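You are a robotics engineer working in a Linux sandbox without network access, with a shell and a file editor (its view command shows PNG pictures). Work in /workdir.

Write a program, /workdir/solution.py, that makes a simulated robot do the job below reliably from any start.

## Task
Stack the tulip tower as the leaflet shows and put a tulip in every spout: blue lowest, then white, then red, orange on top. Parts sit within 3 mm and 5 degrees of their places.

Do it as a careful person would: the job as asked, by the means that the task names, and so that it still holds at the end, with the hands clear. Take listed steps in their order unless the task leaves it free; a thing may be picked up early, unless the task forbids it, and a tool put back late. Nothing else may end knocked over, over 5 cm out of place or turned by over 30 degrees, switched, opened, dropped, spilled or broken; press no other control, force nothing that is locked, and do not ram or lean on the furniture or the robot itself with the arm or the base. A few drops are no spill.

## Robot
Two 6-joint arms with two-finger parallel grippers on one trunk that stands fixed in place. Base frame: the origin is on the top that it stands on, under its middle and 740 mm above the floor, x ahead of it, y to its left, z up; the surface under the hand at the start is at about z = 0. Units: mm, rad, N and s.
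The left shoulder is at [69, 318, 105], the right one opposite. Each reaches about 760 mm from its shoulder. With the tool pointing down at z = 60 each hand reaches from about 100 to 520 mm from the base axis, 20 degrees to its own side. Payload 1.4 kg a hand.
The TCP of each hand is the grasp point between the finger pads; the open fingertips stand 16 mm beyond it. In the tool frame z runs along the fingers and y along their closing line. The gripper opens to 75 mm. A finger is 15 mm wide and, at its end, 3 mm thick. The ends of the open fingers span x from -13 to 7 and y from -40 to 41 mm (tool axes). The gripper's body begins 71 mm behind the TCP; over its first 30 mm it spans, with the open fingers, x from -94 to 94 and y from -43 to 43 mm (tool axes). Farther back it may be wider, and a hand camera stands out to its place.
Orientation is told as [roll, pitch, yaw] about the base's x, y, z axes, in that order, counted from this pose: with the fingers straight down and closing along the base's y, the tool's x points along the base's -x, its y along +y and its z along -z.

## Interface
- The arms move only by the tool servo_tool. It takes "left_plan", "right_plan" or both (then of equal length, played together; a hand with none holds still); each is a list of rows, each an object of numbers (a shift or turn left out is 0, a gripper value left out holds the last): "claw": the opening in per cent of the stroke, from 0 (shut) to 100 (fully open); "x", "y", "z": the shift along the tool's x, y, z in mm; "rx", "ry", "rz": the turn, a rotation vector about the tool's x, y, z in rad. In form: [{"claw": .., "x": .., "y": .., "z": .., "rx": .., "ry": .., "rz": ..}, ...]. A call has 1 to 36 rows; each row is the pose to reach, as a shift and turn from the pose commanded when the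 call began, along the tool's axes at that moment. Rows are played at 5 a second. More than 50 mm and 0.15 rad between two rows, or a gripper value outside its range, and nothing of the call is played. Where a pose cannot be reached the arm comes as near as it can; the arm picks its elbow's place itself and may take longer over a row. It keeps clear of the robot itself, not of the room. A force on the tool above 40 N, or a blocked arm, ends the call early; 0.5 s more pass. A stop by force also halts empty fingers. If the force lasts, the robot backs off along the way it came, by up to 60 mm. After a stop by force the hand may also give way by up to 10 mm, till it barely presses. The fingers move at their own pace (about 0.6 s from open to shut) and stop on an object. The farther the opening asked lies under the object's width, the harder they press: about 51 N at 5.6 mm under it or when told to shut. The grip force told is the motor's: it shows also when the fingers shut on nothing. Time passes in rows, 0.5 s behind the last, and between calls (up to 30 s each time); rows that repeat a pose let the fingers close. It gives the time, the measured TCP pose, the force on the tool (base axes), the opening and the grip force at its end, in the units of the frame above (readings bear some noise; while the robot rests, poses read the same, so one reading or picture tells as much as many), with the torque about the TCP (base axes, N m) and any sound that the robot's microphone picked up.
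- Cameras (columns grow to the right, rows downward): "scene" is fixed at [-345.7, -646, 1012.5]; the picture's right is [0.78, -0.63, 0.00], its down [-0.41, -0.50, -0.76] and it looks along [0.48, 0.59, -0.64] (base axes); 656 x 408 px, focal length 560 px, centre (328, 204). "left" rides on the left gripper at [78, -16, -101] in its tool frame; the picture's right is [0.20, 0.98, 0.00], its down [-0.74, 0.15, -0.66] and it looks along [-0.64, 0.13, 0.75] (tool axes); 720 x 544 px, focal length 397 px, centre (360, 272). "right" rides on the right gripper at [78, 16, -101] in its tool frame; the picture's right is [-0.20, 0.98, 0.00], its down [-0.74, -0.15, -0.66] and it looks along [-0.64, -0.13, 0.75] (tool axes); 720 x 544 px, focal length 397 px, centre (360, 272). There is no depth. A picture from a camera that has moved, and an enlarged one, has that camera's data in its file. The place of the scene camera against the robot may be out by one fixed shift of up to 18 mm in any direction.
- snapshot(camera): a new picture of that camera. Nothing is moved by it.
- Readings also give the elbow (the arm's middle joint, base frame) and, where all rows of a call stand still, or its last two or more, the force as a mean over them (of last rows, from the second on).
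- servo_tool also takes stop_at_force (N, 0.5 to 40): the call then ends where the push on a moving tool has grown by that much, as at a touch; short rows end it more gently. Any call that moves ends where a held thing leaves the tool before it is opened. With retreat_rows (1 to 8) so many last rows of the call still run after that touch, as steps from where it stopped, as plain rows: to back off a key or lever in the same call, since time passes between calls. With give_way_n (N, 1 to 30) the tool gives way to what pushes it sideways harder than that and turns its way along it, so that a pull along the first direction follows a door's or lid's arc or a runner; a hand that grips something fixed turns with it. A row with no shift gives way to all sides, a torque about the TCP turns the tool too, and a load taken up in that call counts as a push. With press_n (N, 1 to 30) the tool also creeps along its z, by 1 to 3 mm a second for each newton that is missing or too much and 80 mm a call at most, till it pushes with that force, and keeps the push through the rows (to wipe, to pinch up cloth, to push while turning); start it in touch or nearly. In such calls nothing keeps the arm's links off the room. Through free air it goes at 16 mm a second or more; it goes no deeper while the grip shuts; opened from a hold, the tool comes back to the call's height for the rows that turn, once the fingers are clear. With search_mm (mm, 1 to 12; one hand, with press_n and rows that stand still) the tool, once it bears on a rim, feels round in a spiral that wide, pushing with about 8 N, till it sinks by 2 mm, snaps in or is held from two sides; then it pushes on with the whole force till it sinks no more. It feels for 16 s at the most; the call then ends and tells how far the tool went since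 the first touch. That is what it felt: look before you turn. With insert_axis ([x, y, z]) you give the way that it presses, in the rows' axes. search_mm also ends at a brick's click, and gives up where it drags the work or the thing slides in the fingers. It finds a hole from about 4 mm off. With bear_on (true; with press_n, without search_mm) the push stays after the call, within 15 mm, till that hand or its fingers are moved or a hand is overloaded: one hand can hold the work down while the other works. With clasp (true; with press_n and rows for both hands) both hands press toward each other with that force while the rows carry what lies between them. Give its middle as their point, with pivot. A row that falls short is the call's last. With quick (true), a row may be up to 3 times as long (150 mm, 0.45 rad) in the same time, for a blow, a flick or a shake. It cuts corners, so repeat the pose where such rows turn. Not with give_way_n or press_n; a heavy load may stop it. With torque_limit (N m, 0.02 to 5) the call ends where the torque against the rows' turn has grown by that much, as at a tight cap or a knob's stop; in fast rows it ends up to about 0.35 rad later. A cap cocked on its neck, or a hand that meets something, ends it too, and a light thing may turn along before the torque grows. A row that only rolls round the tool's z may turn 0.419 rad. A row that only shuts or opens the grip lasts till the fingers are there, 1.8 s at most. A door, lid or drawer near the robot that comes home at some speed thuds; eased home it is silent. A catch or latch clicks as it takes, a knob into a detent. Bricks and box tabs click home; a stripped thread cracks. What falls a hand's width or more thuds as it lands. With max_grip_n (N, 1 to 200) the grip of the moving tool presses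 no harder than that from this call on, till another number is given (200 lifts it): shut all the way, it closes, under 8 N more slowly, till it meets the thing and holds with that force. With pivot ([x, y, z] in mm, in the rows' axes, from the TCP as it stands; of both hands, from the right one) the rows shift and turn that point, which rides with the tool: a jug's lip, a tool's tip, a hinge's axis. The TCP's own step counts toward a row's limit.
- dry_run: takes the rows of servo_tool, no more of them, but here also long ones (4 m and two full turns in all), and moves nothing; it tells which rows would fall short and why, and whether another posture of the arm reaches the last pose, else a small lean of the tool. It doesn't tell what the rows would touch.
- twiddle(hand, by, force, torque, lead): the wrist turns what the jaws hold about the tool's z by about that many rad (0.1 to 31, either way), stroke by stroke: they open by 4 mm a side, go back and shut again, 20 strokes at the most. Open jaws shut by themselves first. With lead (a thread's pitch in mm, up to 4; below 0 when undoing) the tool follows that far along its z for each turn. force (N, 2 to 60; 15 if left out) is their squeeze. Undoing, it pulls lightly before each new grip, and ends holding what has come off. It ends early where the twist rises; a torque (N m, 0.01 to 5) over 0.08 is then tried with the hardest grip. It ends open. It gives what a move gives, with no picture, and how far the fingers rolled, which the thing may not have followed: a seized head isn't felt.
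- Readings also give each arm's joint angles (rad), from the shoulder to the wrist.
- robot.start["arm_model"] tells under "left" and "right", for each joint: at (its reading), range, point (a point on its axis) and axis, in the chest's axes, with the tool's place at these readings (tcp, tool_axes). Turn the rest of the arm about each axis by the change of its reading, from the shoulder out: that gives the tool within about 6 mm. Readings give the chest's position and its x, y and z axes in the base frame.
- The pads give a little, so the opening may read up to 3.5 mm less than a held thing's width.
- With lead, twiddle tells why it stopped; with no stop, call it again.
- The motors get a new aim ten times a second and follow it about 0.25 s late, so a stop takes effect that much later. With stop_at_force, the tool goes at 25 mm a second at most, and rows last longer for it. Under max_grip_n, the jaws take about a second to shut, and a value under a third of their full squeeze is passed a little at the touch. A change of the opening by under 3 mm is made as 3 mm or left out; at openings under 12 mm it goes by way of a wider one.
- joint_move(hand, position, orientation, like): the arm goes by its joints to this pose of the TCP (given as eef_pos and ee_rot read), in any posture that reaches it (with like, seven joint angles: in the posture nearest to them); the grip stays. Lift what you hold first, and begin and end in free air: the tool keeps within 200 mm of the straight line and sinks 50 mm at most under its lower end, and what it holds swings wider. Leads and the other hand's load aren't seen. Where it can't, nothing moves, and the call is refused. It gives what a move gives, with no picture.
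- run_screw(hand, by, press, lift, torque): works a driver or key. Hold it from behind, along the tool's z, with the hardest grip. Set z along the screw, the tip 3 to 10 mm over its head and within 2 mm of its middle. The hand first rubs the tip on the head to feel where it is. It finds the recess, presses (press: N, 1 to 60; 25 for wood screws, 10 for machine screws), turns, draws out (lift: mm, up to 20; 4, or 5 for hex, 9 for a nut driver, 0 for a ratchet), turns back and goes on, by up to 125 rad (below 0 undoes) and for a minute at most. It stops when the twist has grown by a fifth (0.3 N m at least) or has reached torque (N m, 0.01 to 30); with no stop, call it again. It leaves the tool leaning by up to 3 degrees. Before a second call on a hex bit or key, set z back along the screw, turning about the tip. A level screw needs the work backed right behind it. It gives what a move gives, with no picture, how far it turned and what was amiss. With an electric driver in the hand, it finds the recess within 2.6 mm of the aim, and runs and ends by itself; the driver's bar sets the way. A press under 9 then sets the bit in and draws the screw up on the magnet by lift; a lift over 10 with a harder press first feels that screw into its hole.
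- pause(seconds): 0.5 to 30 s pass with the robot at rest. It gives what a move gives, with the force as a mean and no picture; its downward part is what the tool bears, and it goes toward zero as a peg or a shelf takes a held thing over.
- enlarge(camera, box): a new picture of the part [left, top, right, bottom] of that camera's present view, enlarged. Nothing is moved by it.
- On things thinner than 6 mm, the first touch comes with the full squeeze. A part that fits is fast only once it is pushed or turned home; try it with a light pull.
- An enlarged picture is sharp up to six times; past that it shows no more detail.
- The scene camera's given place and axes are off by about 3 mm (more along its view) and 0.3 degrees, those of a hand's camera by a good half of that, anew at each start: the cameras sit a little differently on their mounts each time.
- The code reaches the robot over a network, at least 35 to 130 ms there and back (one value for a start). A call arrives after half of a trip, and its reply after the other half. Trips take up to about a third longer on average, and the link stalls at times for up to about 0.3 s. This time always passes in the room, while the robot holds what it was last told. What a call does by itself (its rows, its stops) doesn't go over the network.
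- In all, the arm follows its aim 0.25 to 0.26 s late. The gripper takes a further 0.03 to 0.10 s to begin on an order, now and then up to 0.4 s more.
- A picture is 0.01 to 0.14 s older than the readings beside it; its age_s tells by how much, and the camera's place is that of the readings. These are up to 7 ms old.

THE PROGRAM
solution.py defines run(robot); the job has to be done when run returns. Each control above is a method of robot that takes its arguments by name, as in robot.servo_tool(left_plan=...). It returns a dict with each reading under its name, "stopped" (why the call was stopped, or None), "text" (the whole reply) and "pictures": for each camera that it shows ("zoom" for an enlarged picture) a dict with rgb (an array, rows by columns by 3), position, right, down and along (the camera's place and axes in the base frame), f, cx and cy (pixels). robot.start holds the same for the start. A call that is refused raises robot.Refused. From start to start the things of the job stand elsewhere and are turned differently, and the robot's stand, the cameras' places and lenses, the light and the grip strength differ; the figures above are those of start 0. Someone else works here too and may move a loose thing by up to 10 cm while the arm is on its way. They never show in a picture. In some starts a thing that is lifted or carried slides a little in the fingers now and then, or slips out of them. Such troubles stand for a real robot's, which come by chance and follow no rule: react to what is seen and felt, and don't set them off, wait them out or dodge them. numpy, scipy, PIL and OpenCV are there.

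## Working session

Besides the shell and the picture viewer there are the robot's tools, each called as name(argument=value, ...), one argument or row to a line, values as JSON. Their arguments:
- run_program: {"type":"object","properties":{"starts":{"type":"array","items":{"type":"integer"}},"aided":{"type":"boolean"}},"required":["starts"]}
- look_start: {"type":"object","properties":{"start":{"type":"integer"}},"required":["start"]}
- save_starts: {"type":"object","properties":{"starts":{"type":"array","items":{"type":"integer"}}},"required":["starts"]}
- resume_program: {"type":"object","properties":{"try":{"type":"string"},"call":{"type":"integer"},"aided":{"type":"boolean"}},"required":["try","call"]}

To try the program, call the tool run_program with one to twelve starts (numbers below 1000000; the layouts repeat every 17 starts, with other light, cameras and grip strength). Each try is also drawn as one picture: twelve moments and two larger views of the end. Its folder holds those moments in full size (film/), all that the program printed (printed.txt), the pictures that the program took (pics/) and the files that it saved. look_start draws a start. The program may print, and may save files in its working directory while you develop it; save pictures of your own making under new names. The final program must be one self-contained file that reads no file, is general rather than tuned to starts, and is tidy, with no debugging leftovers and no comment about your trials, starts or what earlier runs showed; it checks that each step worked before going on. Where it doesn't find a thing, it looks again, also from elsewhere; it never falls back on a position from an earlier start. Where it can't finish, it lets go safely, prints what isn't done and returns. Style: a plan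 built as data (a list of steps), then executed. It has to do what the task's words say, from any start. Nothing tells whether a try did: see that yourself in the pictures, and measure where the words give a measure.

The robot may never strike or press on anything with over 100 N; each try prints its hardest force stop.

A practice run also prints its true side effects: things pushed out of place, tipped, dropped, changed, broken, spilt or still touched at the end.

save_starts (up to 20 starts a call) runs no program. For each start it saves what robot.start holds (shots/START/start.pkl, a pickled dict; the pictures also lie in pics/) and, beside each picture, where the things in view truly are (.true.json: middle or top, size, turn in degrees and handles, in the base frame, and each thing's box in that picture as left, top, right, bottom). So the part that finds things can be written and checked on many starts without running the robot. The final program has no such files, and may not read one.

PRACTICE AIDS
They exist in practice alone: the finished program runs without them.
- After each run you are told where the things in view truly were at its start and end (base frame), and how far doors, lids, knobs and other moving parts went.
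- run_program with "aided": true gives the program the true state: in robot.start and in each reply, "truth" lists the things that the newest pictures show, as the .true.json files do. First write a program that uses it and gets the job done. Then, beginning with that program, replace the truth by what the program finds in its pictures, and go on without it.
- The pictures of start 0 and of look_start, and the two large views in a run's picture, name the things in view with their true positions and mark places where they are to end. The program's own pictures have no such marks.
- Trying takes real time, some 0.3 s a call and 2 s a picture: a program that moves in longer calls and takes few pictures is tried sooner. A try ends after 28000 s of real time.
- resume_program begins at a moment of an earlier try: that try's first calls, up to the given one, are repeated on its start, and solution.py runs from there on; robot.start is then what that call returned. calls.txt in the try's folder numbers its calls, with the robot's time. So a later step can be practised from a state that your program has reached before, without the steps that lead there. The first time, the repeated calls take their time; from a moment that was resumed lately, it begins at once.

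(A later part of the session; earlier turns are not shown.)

```bash
cd /workdir/dev; cat p6_arm.py p7_paths.py
```

```text
# ---------------------------------------------------------------- an arm: where it truly is, and how to move it

class Trouble(Exception):
    """Something is not as the step expects it."""


USUAL_ANGLES = np.array([0, 0.3, -0.3, 0.7, 0, 0])
SAFE_ANGLES = np.array([(-2, -2, -1.15, -2, -1.35, -3), (2, 2, 2, 2, 1.35, 3)])
FRICTION_LEAD = np.array([6, 13, 14, 14, 12, 10]) / 1000
JERK = 0.002
STIFFNESS = np.array([80, 80, 80, 13, 10, 10]) * 1000.0
GRIP_FORCE = 45
JOINT_SETS = np.array(list(itertools.product((0, 1), repeat=6)))[1:]
ERROR_SIZES = np.r_[[3 * DEG] * 6, [0.008] * 6, [0.006] * 6, [0.0015] * 6,
                    13, 13, 5, [0.3 * DEG] * 3, [2.5] * 3, [0.2 * DEG] * 3, [1.2] * 3, [0.25 * DEG] * 3]
OFFSETS, GAINS, BOWS, BACKLASH, STAND, WRIST_FIT, LOCAL = (slice(k, k + 6) for k in range(0, 42, 6))


def step_pose(step):
    return frame(step[..., :3], rot(step[..., 3:]))


def pose_step(pose):
    return np.concatenate([pose[..., :3, 3], rotvec(pose[..., :3, :3])], -1)


class Arm:
    """One arm. It learns the errors of its readings from its camera and leads its joints past their friction.

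    Motor angles are those that are read and commanded; angles and poses are the true ones.
    """

    def __init__(self, robot, name):
        self.robot, self.name, self.side = robot, name, SIDES[name]
        self.shoulder = SHOULDER * [1, self.side, 1]
        ranges = np.array(robot.start["arm_model"][name]["range"])[JOINTS]
        self.limits = np.sort((ranges.T - JOINT_ZERO) * joint_signs(self.side), 0)
        self.errors, self.doubt = np.zeros(len(ERROR_SIZES)), np.diag(ERROR_SIZES ** 2)
        self.errors[BACKLASH] = -0.0012
        self.way, self.sag, self.slack = np.zeros(6), np.zeros(6), FRICTION_LEAD.copy()
        self.tool = Body(self.told_pose(robot.start), pivot=np.zeros(3), play=spread(1.2, 0.25))
        self.camera = Body(inv(self.tool.local) @ camera_pose(robot.start["pictures"][name]), parent=self.tool)
        self.lens = Lens(name, robot.start["pictures"][name], self.camera)
        self.motors = self.aim = link_angles(self.side, self.tool.local)[0]
        self.load, self.sore = None, []
        self.read(robot.start)

    def told_pose(self, reply):
        turn = Rotation.from_euler("xyz", reply[self.name + "_ee_rot"]).as_matrix()
        return frame(reply[self.name + "_eef_pos"], turn @ TOOL_DOWN)

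    def bend(self, motors, way, errors):
        out = motors - USUAL_ANGLES
        return errors[..., OFFSETS] + (errors[..., GAINS] + errors[..., BOWS] * out) * out + errors[..., BACKLASH] * way

    def motors_for(self, angles, way=0):
        return angles - self.bend(angles - self.errors[OFFSETS], way, self.errors)

    def frames(self, angles, errors=None):
        errors = self.errors if errors is None else errors
        frames = step_pose(errors[..., STAND])[..., None, :, :] @ link_frames(self.side, angles)
        frames[:, 6] = frames[:, 6] @ step_pose(errors[..., WRIST_FIT] + errors[..., LOCAL])
        return frames

    def solve(self, poses, margin=0.0):
        """The angles for tool poses; NaN where they are out of reach or within margin of a joint's stop."""
        hand = step_pose(self.errors[WRIST_FIT] + self.errors[LOCAL])
        angles = link_angles(self.side, inv(step_pose(self.errors[STAND])) @ poses @ inv(hand))
        angles[~(self.leeway(angles) > margin)] = np.nan
        return angles

    def leeway(self, angles):
        """How far the nearest stop is; the arm's dead points count as stops."""
        motors = self.motors_for(angles)
        low, high = np.maximum(self.limits[0], SAFE_ANGLES[0]), np.minimum(self.limits[1], SAFE_ANGLES[1])
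        pitch = np.cumsum(motors[..., 1:4], -1)
        out = (LINK_STEPS[1, 0] + UPPER_ARM * np.sin(pitch[..., 0]) + FOREARM[0] * np.cos(pitch[..., 1])
               + FOREARM[2] * np.sin(pitch[..., 1]) + WRIST * np.cos(pitch[..., 2]))
        return np.minimum(np.minimum(motors - low, high - motors).min(-1) - 0.02, (out - 40) / 200)

    def read(self, reply):
        motors = link_angles(self.side, self.told_pose(reply))[0]
        keep = np.ones(len(ERROR_SIZES))
        keep[LOCAL] = np.exp(-norm(motors - self.motors) / 0.3)
        self.errors = self.errors * keep
        self.doubt = self.doubt * np.outer(keep, keep) + np.diag((1 - keep ** 2) * ERROR_SIZES ** 2)
        self.doubt[LOCAL, LOCAL] += spread(0.3, 0.05)
        self.motors, self.gap = motors, reply[self.name + "_finger_gap"]
        self.predict()

    def predict(self):
        tries = self.errors + np.r_[[0 * ERROR_SIZES], np.diag(ERROR_SIZES) * 1e-3]
        angles = self.motors + self.bend(self.motors, self.way, tries)
        frames = self.frames(angles, tries)
        self.angles, self.links, tools = angles[0], frames[0], frames[:, 6]
        steps = np.c_[tools[1:, :3, 3] - tools[0, :3, 3], rotvec(tools[1:, :3, :3] @ tools[0, :3, :3].T)]
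        self.effects = steps.T / (ERROR_SIZES * 1e-3)
        self.tool.local, self.tool.doubt = tools[0], self.effects @ self.doubt @ self.effects.T

    def learn(self):
        """Takes over what a fit has found out about the tool's pose."""
        found, expected = self.tool.local, self.effects @ self.doubt @ self.effects.T
        gain = self.doubt @ self.effects.T @ np.linalg.inv(expected)
        self.doubt = self.doubt - gain @ (expected - self.tool.doubt) @ gain.T
        for _ in range(2):
            self.errors = self.errors + gain @ offset(self.links[6], found, self.links[6, :3, 3])
            self.predict()

    def shapes(self, links=None):
        links = self.links if links is None else links
        return arm_shapes(self.side, links, self.gap)

    def bodies(self):
        back = inv(self.links[6])
        return [Body(back @ pose, shape=shape, parent=self.tool) for shape, pose in self.shapes()]

    @property
    def spare(self):
        """The extra room that the doubt about its place calls for."""
        return min(2 * np.sqrt(np.linalg.eigvalsh(self.tool.doubt[:3, :3])[-1]), 25)

    def take_command(self):
        """Makes the commanded pose known, by a joint move to where the hand is."""
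        pose = link_frames(self.side, self.motors)[0, 6]
        self.aim, self.way, self.sag = self.motors, np.zeros(6), np.zeros(6)
        like = np.insert(self.motors * joint_signs(self.side) + JOINT_ZERO, 2, 0)
        turn = Rotation.from_matrix(pose[:3, :3] @ TOOL_DOWN).as_euler("xyz")
        with contextlib.suppress(self.robot.Refused):
            self.robot.joint_move(hand=self.name, position=pose[:3, 3].tolist(), orientation=turn.tolist(),
                                  like=like.tolist())
        self.read(self.robot.pause(seconds=0.5))

    def rows(self, aims):
        """The rows of a call for commanded motor angles; their turns go on counting past half a turn."""
        poses = link_frames(self.side, np.r_[[self.aim], aims])[:, 6]
        steps = pose_step(inv(poses[0]) @ poses[1:])
        for before, turn in zip(steps[:, 3:], steps[1:, 3:]):
            turn[:] = min(turn, turn - 2 * np.pi * unit(turn), key=lambda option: norm(option - before))
        return [dict(zip(("x", "y", "z", "rx", "ry", "rz"), row)) for row in steps.tolist()]

    def allows(self, path):
        """Whether the robot's own controller would let the arm go along a path."""
        aims = self.motors_for(path[np.unique(np.linspace(0, len(path) - 1, 30).astype(int))])
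        try:
            return self.name + " hand would fall short" not in self.robot.dry_run(**{self.name + "_plan": self.rows(aims)})
        except self.robot.Refused:
            return False

    def play(self, aims, opening=None, **options):
        """Plays rows of commanded motor angles, with more put between those that lie too far apart."""
        ends = np.r_[[self.aim], aims]
        poses = link_frames(self.side, ends)[:, 6]
        steps = pose_step(inv(poses[:-1]) @ poses[1:])
        counts = np.maximum(norm(steps[:, :3]) / 46, norm(steps[:, 3:]) / 0.135).astype(int) + 2
        aims = np.concatenate([np.linspace(*pair)[1:] for pair in zip(ends, ends[1:], counts)])
        while len(aims):
            rows = list(itertools.takewhile(lambda row: norm([row["rx"], row["ry"], row["rz"]]) < 2.4, self.rows(aims[:36])))
            if opening is not None:
                rows = [dict(row, claw=float(np.clip(opening / OPEN_GAP * 100, 0, 100))) for row in rows]
            try:
                reply = self.robot.servo_tool(**{self.name + "_plan": rows}, **options)
            except self.robot.Refused as refusal:
                self.take_command()
                raise Trouble(f"the {self.name} arm refused: {refusal}") from None
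            self.aim, aims = aims[len(rows) - 1], aims[len(rows):]
            self.read(reply)
            if reply["stopped"] or "out of reach" in reply["text"] or abs(self.motors - self.aim).max() > 0.08:
                self.take_command()
                raise Trouble(f"the {self.name} arm stopped: {reply['stopped'] or 'it fell short'}")

    def jaws(self, opening):
        if abs(opening - self.gap) > 3:
            self.play(np.array([self.aim] * 2), opening, max_grip_n=GRIP_FORCE)

    def burden(self, path):
        """How far the load's weight holds each motor back, for rows of angles."""
        if not self.load:
            return 0
        tries = path[:, None] + 1e-3 * np.eye(7, 6)
        centre = np.r_[place(self.load.local, self.load.shape.middle), 1]
        heights = (self.frames(tries.reshape(-1, 6))[:, 6, 2] @ centre).reshape(-1, 7)
        return (heights[:, :6] - heights[:, 6:]) / 1e-3 * self.load.kind.weight / STIFFNESS

    def drive(self, path, opening=None, extra=0.0, free=True):
        """Goes through rows of angles with each moving motor ahead by its friction, and ends without that lead."""
        path = np.where(abs(path - self.angles).max(0) > 0.0015, path, self.angles)
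        motors, ways, reached, way = [], [], self.angles, np.zeros(6)
        for angles in path:
            going = abs(angles - reached) > 0.001
            way, reached = np.where(going, np.sign(angles - reached), way), np.where(going, angles, reached)
            self.way = np.where(going, way, self.way)
            motors.append(self.motors_for(reached, self.way))
            ways.append(way)
        aims = [self.motors + 0.6 * ways[0] * self.slack] + list(motors + np.array(ways) * (self.slack + extra))
        far = abs(motors[-1] - self.motors).max() > 0.15
        aims = np.array(aims + aims[-1:] * 2 + motors[-1:])
        self.play(aims + self.sag + self.burden(aims), opening)
        if free:
            short = np.clip(motors[-1] - self.motors, -0.015, 0.015) + way * extra
            self.sag = self.sag + (0.35 if far else 0.15) * short
            self.slack = np.clip(self.slack + 0.1 * short * way, 0.4 * FRICTION_LEAD, 2 * FRICTION_LEAD)

    def settle(self, pose, point, tolerance, axis=np.zeros(3)):
        """Trims the tool toward a pose with the few joints that help most, as the joints move by jerks.

        What counts is the error at a point, and less so along an axis if one is given.
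        """
        weights = np.zeros((6, 6))
        weights[:3] = (np.eye(3) - 0.6 * np.outer(axis, axis)) @ self.tool.lever(point[None])[0]
        weights[3:, 3:] = 40 * np.eye(3)
        owed = np.zeros(6)
        for _ in range(8):
            error = weights @ offset(self.tool.pose, pose, self.tool.anchor)
            if norm(error) < tolerance:
                break
            effects = weights @ self.effects[:, OFFSETS] * JOINT_SETS[:, None]
            changes = np.linalg.pinv(effects) @ error
            left = norm(error - (effects @ changes[..., None])[..., 0]) ** 2
            costs = left + np.sum((JERK * effects) ** 2, (1, 2)) + np.sum((15 * changes) ** 2, 1)
            change, before = changes[costs.argmin()], self.angles
            self.drive((before + change)[None], extra=np.maximum(owed * np.sign(change), 0))
            owed = np.where(abs(self.angles - before) < 0.5 * abs(change), owed + 0.002 * np.sign(change), 0)
        return norm(weights @ offset(self.tool.pose, pose, self.tool.anchor))

    def line(self, start, end, step):
        change = offset(start, end, start[:3, 3])
        count = int(max(norm(change[:3]), 250 * norm(change[3:])) / step) + 1
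        return self.solve(np.array([blend(start, end, (k + 1) / count) for k in range(count)]))

    def glide(self, pose, step=5.0, free=True, least=1.0):
        """Moves the tool straight to a pose, or a least share of the way, step mm a row; free if it touches nothing."""
        path = self.line(self.tool.pose, pose, step)
        within = np.cumprod(~np.isnan(path[:, 0])).astype(bool)
        if within.mean() < least:
            raise Trouble(f"the {self.name} arm can't reach")
        self.drive(path[within], free=free)


# ---------------------------------------------------------------- clearance and paths

LEVERS = np.array([380, 400, 330, 240, 190, 110.0])
WORK_AREA = np.array([(-260, -700, 0), (740, 800, 900)])
ROOM, CRUISE, ARM_GAP = 26.0, 138.0, 25.0


def travel(a, b):
    """About how far the hand's parts go between two sets of angles."""
    return norm((a - b) * LEVERS)


class Space:
    """The clearance of one arm, with its fingers at an opening and perhaps a load, from obstacles and the other arm."""

    def __init__(self, arm, obstacles, opening, load=None, partner=()):
        self.arm, self.solids, self.partner = arm, Solids(obstacles), Solids(partner)
        jaw = frame(EY * opening / 2)
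        carried = [(HANDS[arm.side], np.eye(4), 2), (FINGER, jaw, 0), (FINGER, MIRRORED @ jaw, 0)]
        carried += [(*load, 0)] if load else []
        self.beads = {link: shape.beads + (0, 0, 0, 4) for link, shape in LINKS.items()}
        self.beads[1] = self.beads[1][self.beads[1][:, 2] > 180]
        self.beads[6] = np.concatenate([np.c_[place(pose, shape.beads[:, :3]), shape.beads[:, 3] + spare]
                                        for shape, pose, spare in carried])
        self.radii = np.concatenate([beads[:, 3] for beads in self.beads.values()])

    def points(self, angles, beads=None):
        frames = self.arm.frames(angles)
        return np.concatenate([rows[:, :3] @ frames[:, link, :3, :3].transpose(0, 2, 1) + frames[:, link, None, :3, 3]
                               for link, rows in (beads or self.beads).items()], 1)

    def height(self, angles):
        return (self.points(angles)[..., 2] - self.radii).min(1)

    def clearance(self, angles, most=60.0):
        points = self.points(angles)
        flat, most = points.reshape(-1, 3), np.tile(self.radii + most, len(points))
        gaps = np.minimum(self.solids.distance(flat, most), self.partner.distance(flat, most + ARM_GAP) - ARM_GAP)
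        gaps = np.minimum(gaps.reshape(len(points), -1), np.minimum(points - WORK_AREA[0], WORK_AREA[1] - points).min(2))
        upper, hand = self.points(angles, {1: LINKS[1].beads}), points[:, -len(self.beads[6]):]
        own = norm(hand[:, :, None] - upper[:, None]) - self.beads[6][:, 3:] - LINKS[1].beads[:, 3]
        return np.minimum((gaps - self.radii).min(1), own.min((1, 2)))

    def routes(self, start, goal, rng):
        """Corners of clear paths above all loose things. It asks less near ends that are tight or low."""
        ends, spare = np.array([start, goal]), self.arm.spare
        given, heights = self.clearance(ends), self.height(ends) - 8
        given = np.minimum(0.7 * given, given - 1.5)

        def roomy(rows, room):
            away = travel(rows[:, None], ends)
            high = self.height(rows) >= np.minimum(CRUISE + spare, np.min(heights + 0.2 * away, 1))
            needed = np.minimum(room + spare, np.min(given + 0.15 * away, 1))
            return high & (self.clearance(rows, room + spare + 1) >= needed) & (self.arm.leeway(rows) > -0.02)

        for room, count in ((ROOM, 0), (ROOM, 50), (0.7 * ROOM, 120), (0.4 * ROOM, 250)):
            nodes = start + (goal - start) * rng.choice([0, 0, 0.3, 0.5, 0.7, 1, 1], (count, 1))
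            nodes += (rng.normal(size=(count, 6)) + (0, -1, 0, 0, 0, 0)) * rng.uniform(15, 130, (count, 1)) / LEVERS
            nodes = nodes[self.arm.leeway(nodes) > 0.03]
            nodes = np.r_[ends, nodes[roomy(nodes, room)] if len(nodes) else nodes]
            costs, checked = travel(nodes[:, None], nodes) + 60, set()
            for _ in range(1 + count):
                before = csgraph.dijkstra(costs, indices=1, return_predecessors=True)[1]
                if before[0] < 0:
                    break
                corners = [0]
                while corners[-1] != 1:
                    corners.append(before[corners[-1]])
                for a, b in zip(corners, corners[1:]):
                    if (a, b) not in checked:
                        if not roomy(np.linspace(nodes[a], nodes[b], int(costs[a, b] / 22) + 2), room).all():
                            costs[a, b] = costs[b, a] = 0
                            break
                        checked.add((a, b))
                else:
                    yield nodes[corners]
                    break

    def pace(self, corners):
        """Rows along the corners: slow near them and near obstacles."""
        rows = []
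        for start, end in zip(corners, corners[1:]):
            length = travel(start, end)
            marks = np.linspace(0, length, int(length / 25) + 2)
            gaps = self.clearance(np.linspace(start, end, len(marks)))
            done = 0.0
            while done < length:
                ease = 8 + 0.7 * min(done, length - done)
                done = min(length, done + np.clip(min(ease, 1.2 * np.interp(done + 10, marks, gaps)), 8, 45))
                rows.append(start + (end - start) * done / length)
        return np.array(rows or corners[-1:])


def some_postures(arm, rng, count):
    """Postures by chance, with the hand well above the table."""
    angles = rng.uniform((-1.9, -1.1, -1.1, -0.6, -1, -1), (1.9, 1.0, 1.2, 1.5, 1, 1), (5 * count, 6))
    tools = arm.frames(angles)[:, 6]
    inside = np.all((tools[:, :3, 3] > (40, -640, 170)) & (tools[:, :3, 3] < (600, 740, 520)), 1)
    return angles[inside & (tools[:, 2, 2] < 0.1) & (arm.leeway(angles) > 0.12)]


def facing(arm, rng, target):
    """Postures by chance in which the hand's camera has a target in the free part of its picture."""
    gaze = arm.camera.local[:3, :3] @ rot(EX * 17 * DEG)[:, 2]
    across = unit(np.cross(EY, gaze))
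    own = frame(arm.camera.local[:3, 3], np.c_[across, np.cross(gaze, across), gaze])
    bearing, tilt, roll, distance = rng.uniform((-1.5, 0, -1.2, 200), (1.5, 1.9, 1.2, 700), (12000, 4)).T[..., None]
    bearing = bearing + np.arctan2(*(target - arm.shoulder)[1::-1])
    turns = rot(bearing * EZ) @ rot(-tilt * EY) @ TOOL_DOWN @ rot(roll * EZ)
    angles = arm.solve(frame(target - distance * turns[:, :, 2], turns) @ inv(own), 0.08)
    return angles[(abs(angles[:, 4:]) < (1.15, 1.4)).all(1)]
```

```bash
cd /workdir/dev; cat p8_bench.py p9_grasps.py
```

```text
# ---------------------------------------------------------------- the bench: what is known of it, and looking at it

SPOTS = np.array([(x, y, 0.0) for x in range(60, 670, 15) for y in range(-600, 760, 15)])
CHINA = [PLINTH, LARGE, MEDIUM, SMALL, SPIRE]
LEAFLET_ZONE = Shape()
LEAFLET_ZONE.hull([(x, y, z) for x, z in ((400, 0), (540, 275), (800, 275), (800, 0)) for y in (-700, 800)], BLACK)
LEAFLET_ZONE.done()
BLOSSOM_POINTS = np.concatenate([ring(8) * radius + EZ * z for radius in (3, 7) for z in (93, 99, 105)])
SEEN, SURE = 0.27, 0.45
NEAR = Search((1,), (8, 6, 4, 3, 2, 1.5))
WIDER = [Search((1, 0.4, 0.15), (12, 9, 7, 5, 4, 3, 2, 1.5), 4), Search((2, 0.8, 0.3), (16, 12, 9, 7, 5, 4, 3, 2, 1.5), 16)]


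class Bench:
    """The robot, the things whose places it knows, and the groups of things that it misses, by their kinds."""

    def __init__(self, robot):
        self.robot, self.rng = robot, np.random.default_rng(0)
        self.arms = [Arm(robot, name) for name in SIDES]
        picture = robot.start["pictures"]["scene"]
        self.scene = Lens("scene", picture, Body(camera_pose(picture), pivot=np.zeros(3)))
        holders = [[holder] + [seated(SOME_TULIP, holder, seat) for seat in HOLDER.seats["hole"]]
                   for holder in (standing(HOLDER), standing(HOLDER))]
        groups = [[standing(LEAFLET)]] + holders + [[standing(kind)] for kind in CHINA]
        self.things, self.missing = [], {whole(group): group for group in groups}
        self.leaflet, self.clues, self.surveyed = groups[0][0], [], False

    def other(self, arm):
        return self.arms[1 - self.arms.index(arm)]

    def nearest_arm(self, point):
        return min(self.arms, key=lambda arm: norm(point - arm.shoulder))

    def all(self, *kinds):
        return [thing for thing in self.things if thing.kind in kinds]

    def group(self, thing):
        """A thing with all that sits on it."""
        return [thing] + [other for other in self.things if thing in other.chain()[1:]]

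    def attach(self, thing, arm):
        """A thing goes over into a hand."""
        thing.local, thing.parent, thing.seat = inv(arm.tool.pose) @ thing.pose, arm.tool, None
        thing.pivot, arm.load = place(inv(thing.local), 3 * EZ), thing
        thing.doubt = thing.play = spread((1.5, 1, 1.5), (1.5, 2.5, 1.5) if thing.kind.is_tulip else (0.7, 2, 0.7))

    def forget(self, thing):
        """Takes a thing out of its hand, and with all on it out of what is known or missed."""
        group = next((group for group in self.missing.values() if group[0] is thing), self.group(thing))
        self.things = [other for other in self.things if other not in group]
        self.missing = {kind: others for kind, others in self.missing.items() if thing not in others}
        for arm in self.arms:
            arm.load = None if arm.load is thing else arm.load
        return group

    def put(self, thing, where):
        """Notes that a thing is about at a place; that it sits well there remains to be seen."""
        self.things = self.forget(thing) + self.things
        thing.become(seated(thing.kind, where.parent, where.seat) if where.parent else standing(thing.kind, where.seat, 4, 5))
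        if where.parent:
            thing.seat, thing.doubt = None, spread(2, 3)

    def lose(self, thing, places=()):
        """Notes that a thing is missing, with all that sits on it, and at which places it might be."""
        self.clues.append((thing, thing.centre, places))
        group = self.forget(thing)
        thing.become(standing(thing.kind))
        self.missing[whole(group)] = group

    def fixtures(self):
        stands = [arm.errors[STAND] for arm in self.arms]
        return [(MAST, step_pose(np.mean(stands, 0)))] + [
            (PEDESTAL, step_pose(stand) @ frame(arm.shoulder)) for arm, stand in zip(self.arms, stands)]

    def bodies(self):
        """All that can hide something."""
        fixed = [Body(pose, shape=shape) for shape, pose in self.fixtures()]
        return self.things + fixed + [body for arm in self.arms for body in arm.bodies()]

    def scenery(self, but=()):
        """All that stands in the arms' way."""
        unknown = [(LEAFLET_ZONE, np.eye(4))] if self.leaflet not in self.things else []
        return self.fixtures() + unknown + [(thing.shape, thing.pose) for thing in self.things if thing not in but]

    def space(self, arm, avoid=(), alone=False):
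        """The room of an arm, in which the other one is also avoided at some postures, or not at all."""
        other, load = self.other(arm), arm.load and (arm.load.shape, arm.load.local)
        shapes = [shape for links in other.frames(np.array([other.angles, *avoid])) for shape in other.shapes(links)]
        return Space(arm, self.scenery([arm.load]), arm.gap, load, [] if alone else shapes)

    def move(self, arm, goals, insist=True):
        """Takes an arm to the first of some postures to which there is a clear way; the other may have to make way."""
        space = self.space(arm)
        for goal in goals:
            if travel(goal, arm.angles) < 1:
                return
            for corners in space.routes(arm.angles, goal, self.rng):
                path = space.pace(corners)
                if arm.allows(path):
                    return arm.drive(path)
        if not insist:
            raise Trouble(f"no clear way for the {arm.name} arm")
        space, other = self.space(arm, alone=True), self.other(arm)
        corners = next((corners for goal in goals for corners in space.routes(arm.angles, goal, self.rng)), goals)
        way = np.concatenate([np.linspace(*pair, 5) for pair in zip(corners, np.roll(corners, -1, 0))])
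        self.station(other, lambda lens, _: other.side * lens.eye[1] / 3000, avoid=way, insist=False)
        self.move(arm, goals, False)

    def station(self, arm, merit, targets=(), avoid=(), company=None, insist=True):
        """Takes an arm to a clear posture of high merit that faces one of the targets, if there are any.

        The merit is a function of its lens there and of the solids that would then be about, with company in
        place of the other arm if given.
        """
        space = self.space(arm, avoid)
        options = [facing(arm, self.rng, target) for target in targets]
        options = np.r_[[arm.angles], self.rng.permutation(np.concatenate([np.zeros((0, 6))] + options))[:400],
                        some_postures(arm, self.rng, 40 if options else 300)]
        room = np.minimum(space.clearance(options) - ROOM, space.height(options) - CRUISE) - arm.spare
        options = options[room >= min(5, room.max())][:200]
        rest = self.scenery() + (company or self.other(arm).shapes())
        merits = [merit(arm.lens.at(links[6] @ arm.camera.local), Solids(rest + arm.shapes(links)))
                  for links in arm.frames(options)]
        away = travel(options, arm.angles)
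        self.move(arm, options[np.argsort(away / 6000 + 0.03 * (away > 1) - merits)[:4]], insist)

    def picture(self, lens, centre=None, radius=None):
        """A new picture, enlarged to a ball if one is given."""
        zoom = 1 if centre is None else min(lens.size[1] / 2 / (radius * lens.scale(centre)), 6)
        if zoom < 1.3:
            picture = self.robot.snapshot(camera=lens.name)["pictures"][lens.name]
        else:
            half = lens.size / 2 / zoom
            middle = np.clip(lens.project(centre), half, lens.size - half)
            box = np.rint([middle - half, middle + half]).astype(int).ravel().tolist()
            picture = self.robot.enlarge(camera=lens.name, box=box)["pictures"]["zoom"]
        if lens is not self.scene:
            return View(lens.name, picture, lens.camera)
        return View(lens.name, picture, Body(np.eye(4), spread(2, 0.03), pivot=np.zeros(3), parent=lens.camera))

    def fit(self, views, groups, needed=(), wider=WIDER):
        """Fits groups of things to views, without the views that don't agree.

        Gives the fit if the needed things show, each with what sits on it.
        """
        for thing in {link for group in groups for body in group for link in body.chain() if isinstance(link, Thing)}:
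            thing.loosen()
        fit = Fit([(view, group) for view in views for group in groups], self.bodies(), NEAR)
        wanted = [self.group(thing) for thing in needed]

        def agrees(view, dissent):
            if any(fit.denies(group, view) for group in wanted):
                return False
            return not fit.denies(view=view) and fit.dissent(view) <= dissent

        for search in wider:
            if not (wanted and all(map(fit.shows, wanted)) and all(agrees(view, 0.15) for view in views)):
                fit.improve(search)
        sound = [view for view in views if agrees(view, 0.6 if any(fit.shows(group, view) for group in wanted) else 0.3)]
        if sound == views and all(map(fit.shows, wanted or [None])):
            for arm in self.arms:
                if arm.tool in fit.slots:
                    arm.learn()
            return fit
        fit.restore(fit.before)
        return self.fit(sound, groups, needed) if 0 < len(sound) < len(views) else None

    def orient(self, arm):
        """Finds where a hand truly is from the known things in its view. Gives that view, or None if none showed."""
        view, things = self.picture(arm.lens), [thing for thing in self.things if thing is not self.leaflet]
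        return view if self.fit([view], [things], (), WIDER * (1 if self.surveyed else 2)) else None

    def inspect(self, arm, thing, shun):
        """Looks at a thing from nearby and above, but not from the places to shun, to which this one is added."""
        points = place(thing.pose, BLOSSOM_POINTS if thing.kind.is_tulip else thing.shape.vertices[::3])

        def merit(lens, solids):
            seen = lens.sees(points, solids, 20 if thing.kind.is_tulip else 2 * thing.shape.reach).mean()
            again = sum(np.exp(-norm(lens.eye - eye) / 120) for eye in shun)
            return seen * (1 + unit(lens.eye - thing.centre)[2]) * lens.scale(thing.centre) ** 0.3 - min(again, 0.6)

        self.station(arm, merit, [points.mean(0)])
        shun.append(arm.lens.eye)
        return self.orient(arm)

    def scan(self, lens, wide, spots, fallen):
        """Seeks the missing things at spots in a wide view. Gives each thing found, with the view that shows it."""
        found = []
        for telltales in dict.fromkeys(kind.telltales for kind in self.missing):
            barren = []
            while kinds := [kind for kind in self.missing if kind.telltales == telltales]:
                results, model = [(0, None, None, None)], kinds[len(kinds) // 2]
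                size = max(kind.shape.reach for kind in kinds) + 45
                for spot in leads(wide, model, spots, self.bodies())[:len(barren) + 3]:
                    if results[-1][0] < SURE and all(norm(spot - other) > 40 for other in barren):
                        view = wide if model.shape is LEAFLET.shape else self.picture(lens, spot + model.shape.middle * EZ, size)
                        share, kind, pose = recognise(view, kinds, spot, self.bodies(), fallen)
                        results.append((share, kind, pose, view))
                        if 0.15 < share < SURE:
                            middle = place(pose, kind.shape.middle) * (1, 1, 0)
                            results.append((*recognise(view, kinds, middle, self.bodies(), fallen), view))
                        barren += [spot] * int(max(share, results[-1][0]) < SEEN)
                share, kind, pose, view = max(results, key=lambda result: result[0])
                if share < SEEN:
                    break
                group = self.missing.pop(kind)
                group[0].local = pose
                group[0].doubt = table_doubt(group[0], 4, 2)
                self.things += group
                found.append((view, group[0]))
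        return found

    def search(self, spots, fallen, lenses):
        """Seeks the missing things with some lenses in turn, each time where least has been seen."""
        samples = self.rng.permutation(spots)[:300] + 35 * EZ
        unseen, found = np.ones(len(samples)), []

        def merit(lens, solids):
            return lens.sees(samples, solids, 60) @ unseen / unseen.sum()

        for lens in lenses:
            if not self.missing:
                break
            if lens is self.scene:
                for arm in self.arms:
                    self.station(arm, lambda _, solids: 3 * merit(self.scene, solids))
                view = self.picture(lens)
            else:
                arm = next(arm for arm in self.arms if arm.lens is lens)
                self.station(arm, merit, self.rng.choice(samples, 4, p=unseen / unseen.sum()))
                view = self.orient(arm) or self.picture(lens)
            unseen[lens.sees(samples, solids_of(self.bodies()), 60)] *= 0.05
            found += self.scan(lens, view, spots, fallen)
        return found

    def read_colours(self, tulips, views):
        """Sets down the colours of tulips as far as the views show them, and forgets those that aren't there."""
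        solids, paints = solids_of(self.bodies()), np.array([*TULIPS, BLACK])
        for tulip in tulips:
            points = place(tulip.pose, BLOSSOM_POINTS)
            votes = np.concatenate([view.paint_at(paints[:, None], view.project(points[view.sees(points, solids, 20)]))
                                    for view in views], 1)
            votes = votes[:-1, (votes[-1] < 0.5) | (votes[:-1].max(0) > 0.5)]
            if votes.shape[1] > 24 and votes.mean(1).max() < 0.3:
                self.things.remove(tulip)
            elif votes.shape[1] > 24:
                tulip.kind = TULIPS[paints[votes.mean(1).argmax()]]
                tulip.shape = tulip.kind.shape

    def read_holder(self, holder):
        """Finds out which tulip stands in which of a holder's holes."""
        self.things = [thing for thing in self.things if thing.parent is not holder]
        self.things += [seated(SOME_TULIP, holder, seat) for seat in HOLDER.seats["hole"]]
        shun, unread = [], [holder]
        while unread and len(shun) < 5:
            views = [self.inspect(self.nearest_arm(holder.centre), unread[0], shun)]
            if views[0]:
                views.append(self.picture(self.scene, holder.centre + 45 * EZ, 130))
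                if self.fit(views, [self.group(holder)], [holder]):
                    self.read_colours([thing for thing in self.all(SOME_TULIP) if thing.parent is holder], views)
                    unread = [thing for thing in self.all(SOME_TULIP) if thing.parent is holder]

    def level_scene(self, found):
        """Corrects the scene camera's height and tilt by the sizes of things that stand on the table."""
        self.scene.camera.doubt = spread((0.1, 0.1, 10), (0.3, 0.3, 0.01))
        for _, thing in found:
            thing.doubt = table_doubt(thing, 20, 3)
        sightings = [(view, self.group(thing)) for view, thing in found]
        Fit(sightings, self.bodies(), Search((), (4, 3, 2, 2, 1.5, 1.5)))
        self.scene.camera.doubt = None
        for _, thing in found:
            thing.doubt = table_doubt(thing, 2, 1)

    def survey(self):
        """Finds all things, and learns the true places of the scene camera and of the hands."""
        found = self.scan(self.scene, self.picture(self.scene), SPOTS, False)
        for arm in self.arms:
            arm.take_command()
            start = arm.tool.pose
            out = unit((start[:3, 3] - arm.shoulder) * [1, 1, 0])
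            for shift, tilt, step in ((70 * EZ, 0.25, 12), (170 * EZ - 40 * out, 0.75, 25)) * int(start[2, 3] < 170):
                arm.glide(nudged(start, np.r_[shift, np.cross(out, EZ) * tilt], start[:3, 3]), step, least=0.3)
        self.level_scene(found + self.search(SPOTS, True, [self.scene] * 2))
        for arm in self.arms:
            shun, china = [], sorted(self.all(*CHINA), key=lambda thing: abs(norm(thing.centre - arm.shoulder) - 380))
            views = (self.inspect(arm, thing, shun) for thing in (china * 6)[:6])
            if len(list(itertools.islice(filter(None, views), 3))) < 2:
                raise Trouble(f"the {arm.name} hand's camera shows too little to tell where the hand is")
        self.search(SPOTS, True, ([arm.lens for arm in self.arms] + [self.scene]) * 3)
        for holder in self.all(HOLDER):
            self.read_holder(holder)
        self.surveyed = True


# ---------------------------------------------------------------- choosing arms, grips and places

CLEAR, DETOUR = 20.0, 200.0


@dataclass
class Access:
    """How a hand takes a thing or leaves it: the thing's turn about its axis, the grip, and the way back (tool axes).

    Its postures are those at the thing, with the thing lifted clear, and with the empty hand drawn back.
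    """
    arm: Arm
    cost: float
    turn: np.ndarray = None
    grip: np.ndarray = None
    back: np.ndarray = None
    postures: np.ndarray = None


@dataclass
class Place:
    """A seat on a parent, or a pose on the table."""
    parent: Thing
    seat: np.ndarray

    @property
    def pose(self):
        return self.parent.pose @ self.seat if self.parent else self.seat

    @property
    def up(self):
        """The way out of it."""
        return self.pose[:3, 2] if self.parent else EZ

    def entry(self, kind):
        return kind.entry if self.parent else 0.0

    def mouth(self, kind):
        """The point to watch while a thing goes in."""
        return self.pose[:3, 3] + self.up * (self.entry(kind) + 25)

    @property
    def hover(self):
        """How far the empty hand stands back from it."""
        return 45.0 if self.parent else 80.0


def strain(space, tools, reserve):
    """The postures for tool poses, and how awkward they are; the reserve (0 to 1) is kept from stops and obstacles."""
    arm = space.arm
    angles = arm.solve(tools, 0.04 * reserve)
    costs, able = np.full(len(angles), np.inf), ~np.isnan(angles[:, 0])
    if able.any():
        rows = angles[able]
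        gaps = space.clearance(rows, 16)
        sore = 8 * sum(np.exp(-(travel(rows, posture) / 100) ** 2) for posture in arm.sore) ** 3
        costs[able] = (np.where(gaps > 3 * reserve, ((16 - gaps) / 4.5) ** 2, np.inf) + (rows[:, 4] / 0.9) ** 2
                       + (rows[:, 5] / 1.3) ** 2 + (np.maximum(0.22 - arm.leeway(rows), 0) / 0.055) ** 2 + sore)
    return angles, costs


def accesses(space, kind, where, grips, reserve):
    """For each grip, the best access to a thing at a place."""
    turns = spin(EZ * np.arange(kind.turns)[:, None] * 2 * np.pi / kind.turns)
    tools = where.pose @ turns @ np.array([grip for grip, _ in grips])[:, None]
    first = strain(space, tools, reserve)[1].reshape(len(grips), -1)
    found = [Access(space.arm, np.inf)] * len(grips)
    g, t = np.nonzero(np.isfinite(first) & (first <= np.sort(first)[:, :5].max(1, keepdims=True)))
    if len(g):
        tools = tools[g, t]
        fingers = tools[:, :3, 2]
        up = np.broadcast_to(where.up, fingers.shape)
        rise, backs = up * (where.entry(kind) + CLEAR), [unit(up - fingers), -fingers, up]
        shifts = [0 * rise, 0.5 * rise, rise] + [back * where.hover * share for back in backs for share in (0.35, 0.7, 1)]
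        angles, costs = strain(space, frame(np.array(shifts)) @ tools, reserve)
        angles, costs = angles.reshape(len(shifts), -1, 6), costs.reshape(-1, 3, len(g)).max(1)
        for b, k in np.ndindex(len(backs), len(g)):
            grip, cost = grips[g[k]]
            cost += max(costs[0, k], costs[1 + b, k]) + 0.4 * b
            if cost < found[g[k]].cost:
                found[g[k]] = Access(space.arm, cost, turns[t[k]], grip, where.hover * backs[b][k] @ tools[k, :3, :3],
                                     angles[[0, 2, 5 + 3 * b], k])
    return found


def cheapest(takes, gives):
    """The cost and the pair of accesses of the best move, from lists that agree in their arms and grips."""
    return min(((take.cost + give.cost, take, give) for take, give in zip(takes, gives)), key=lambda row: row[0])


class Planner:
    """Finds which arm takes which thing where, straight or by way of a place between.

    It may plan for a later time, when some things will be at foreseen poses.
    """

    def __init__(self, bench, foreseen=()):
        self.bench, self.foreseen = bench, dict(foreseen)

    def options(self, thing, where=None, holder=None):
        """The accesses to a thing at its place or another: with all arms and grips, or as an arm now holds it."""
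        kind, where = thing.kind, where or Place(thing.parent, thing.local)
        obstacles = self.bench.scenery([thing, *self.foreseen]) + [(other.shape, pose) for other, pose in self.foreseen.items()]
        arms, grips = ([holder], [(inv(thing.local), 0)]) if holder else (self.bench.arms, kind.grips)
        return [access for arm in arms
                for access in accesses(Space(arm, obstacles, kind.opening), kind, where, grips, 0 if holder else 1)]

    def free_places(self, parent, seat):
        taken = [thing.seat for thing in self.bench.things if thing.parent is parent]
        return [Place(parent, pose) for pose in parent.kind.seats[seat] if not any(pose is other for other in taken)]

    def stopovers(self, thing):
        """Sets of places where a thing can wait, the better set first: empty holes for a tulip, and the bare table."""
        bench, shape = self.bench, thing.shape
        if thing.kind.is_tulip:
            yield [hole for holder in bench.all(HOLDER) for hole in self.free_places(holder, "hole")]
        for room in (40, 15):
            spots = bench.rng.uniform((140, -450, 0), (520, 620, 0), (300, 3))
            room += shape.reach
            spots = spots[Solids(bench.scenery([thing])).distance(spots + 20 * EZ, np.full(len(spots), room)) >= room]
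            yield [Place(None, frame(spot, rot(EZ * bench.rng.uniform(0, 2 * np.pi))) @ thing.kind.rests[0])
                   for spot in spots[:50]]

    def choose(self, things, places, holder=None):
        """The thing to take next, how to take and to leave it, and where. The hardest straight move comes first."""
        takes = [[Access(holder, 0)] if holder else self.options(thing) for thing in things]
        gives = [self.options(things[0], goal, holder) for goal in places]
        costs = np.array([[min(cheapest(take, give)[0], DETOUR) for give in gives] for take in takes])
        straight = [(t, p) for t, p in zip(*linear_sum_assignment(costs)) if costs[t, p] < DETOUR]
        if not straight:
            return self.detour(things, places, self, holder)
        t, p = max(straight, key=lambda pair: cheapest(takes[pair[0]], gives[pair[1]])[2].cost)
        return things[t], *cheapest(takes[t], gives[p])[1:], places[p]

    def shelve(self, holder):
        """The same for setting down what an arm holds at any stopover."""
        for stops in self.stopovers(holder.load):
            moves = [(holder.load, Access(holder, 0), *self.options(holder.load, stop, holder), stop) for stop in stops]
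            if any(move[2].cost < np.inf for move in moves):
                return min(moves, key=lambda move: move[2].cost)
        raise Trouble(f"there is no place to set down the {holder.load.kind.name}")

    def detour(self, things, places, later, holder=None):
        """The same for a move to a stopover, from which a later planner can go on to one of the places."""
        takes = [[Access(holder, 0)] if holder else self.options(thing) for thing in things]
        onward = [later.options(things[0], goal) for goal in places]
        for stops in self.stopovers(things[0]):
            detours = [(np.inf,)]
            for stop in stops:
                there = later.options(things[0], stop)
                rest = min(cheapest(there, give)[0] for give in onward)
                if rest < np.inf:
                    there = self.options(things[0], stop, holder)
                    for thing, take in zip(things, takes):
                        cost, first, second = cheapest(take, there)
                        detours.append((cost + rest, thing, first, second, stop))
            best = min(detours, key=lambda detour: detour[0])
            if best[0] < np.inf:
                return best[1:]
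        raise Trouble(f"no arm can bring the {things[0].kind.name} to its place")
```

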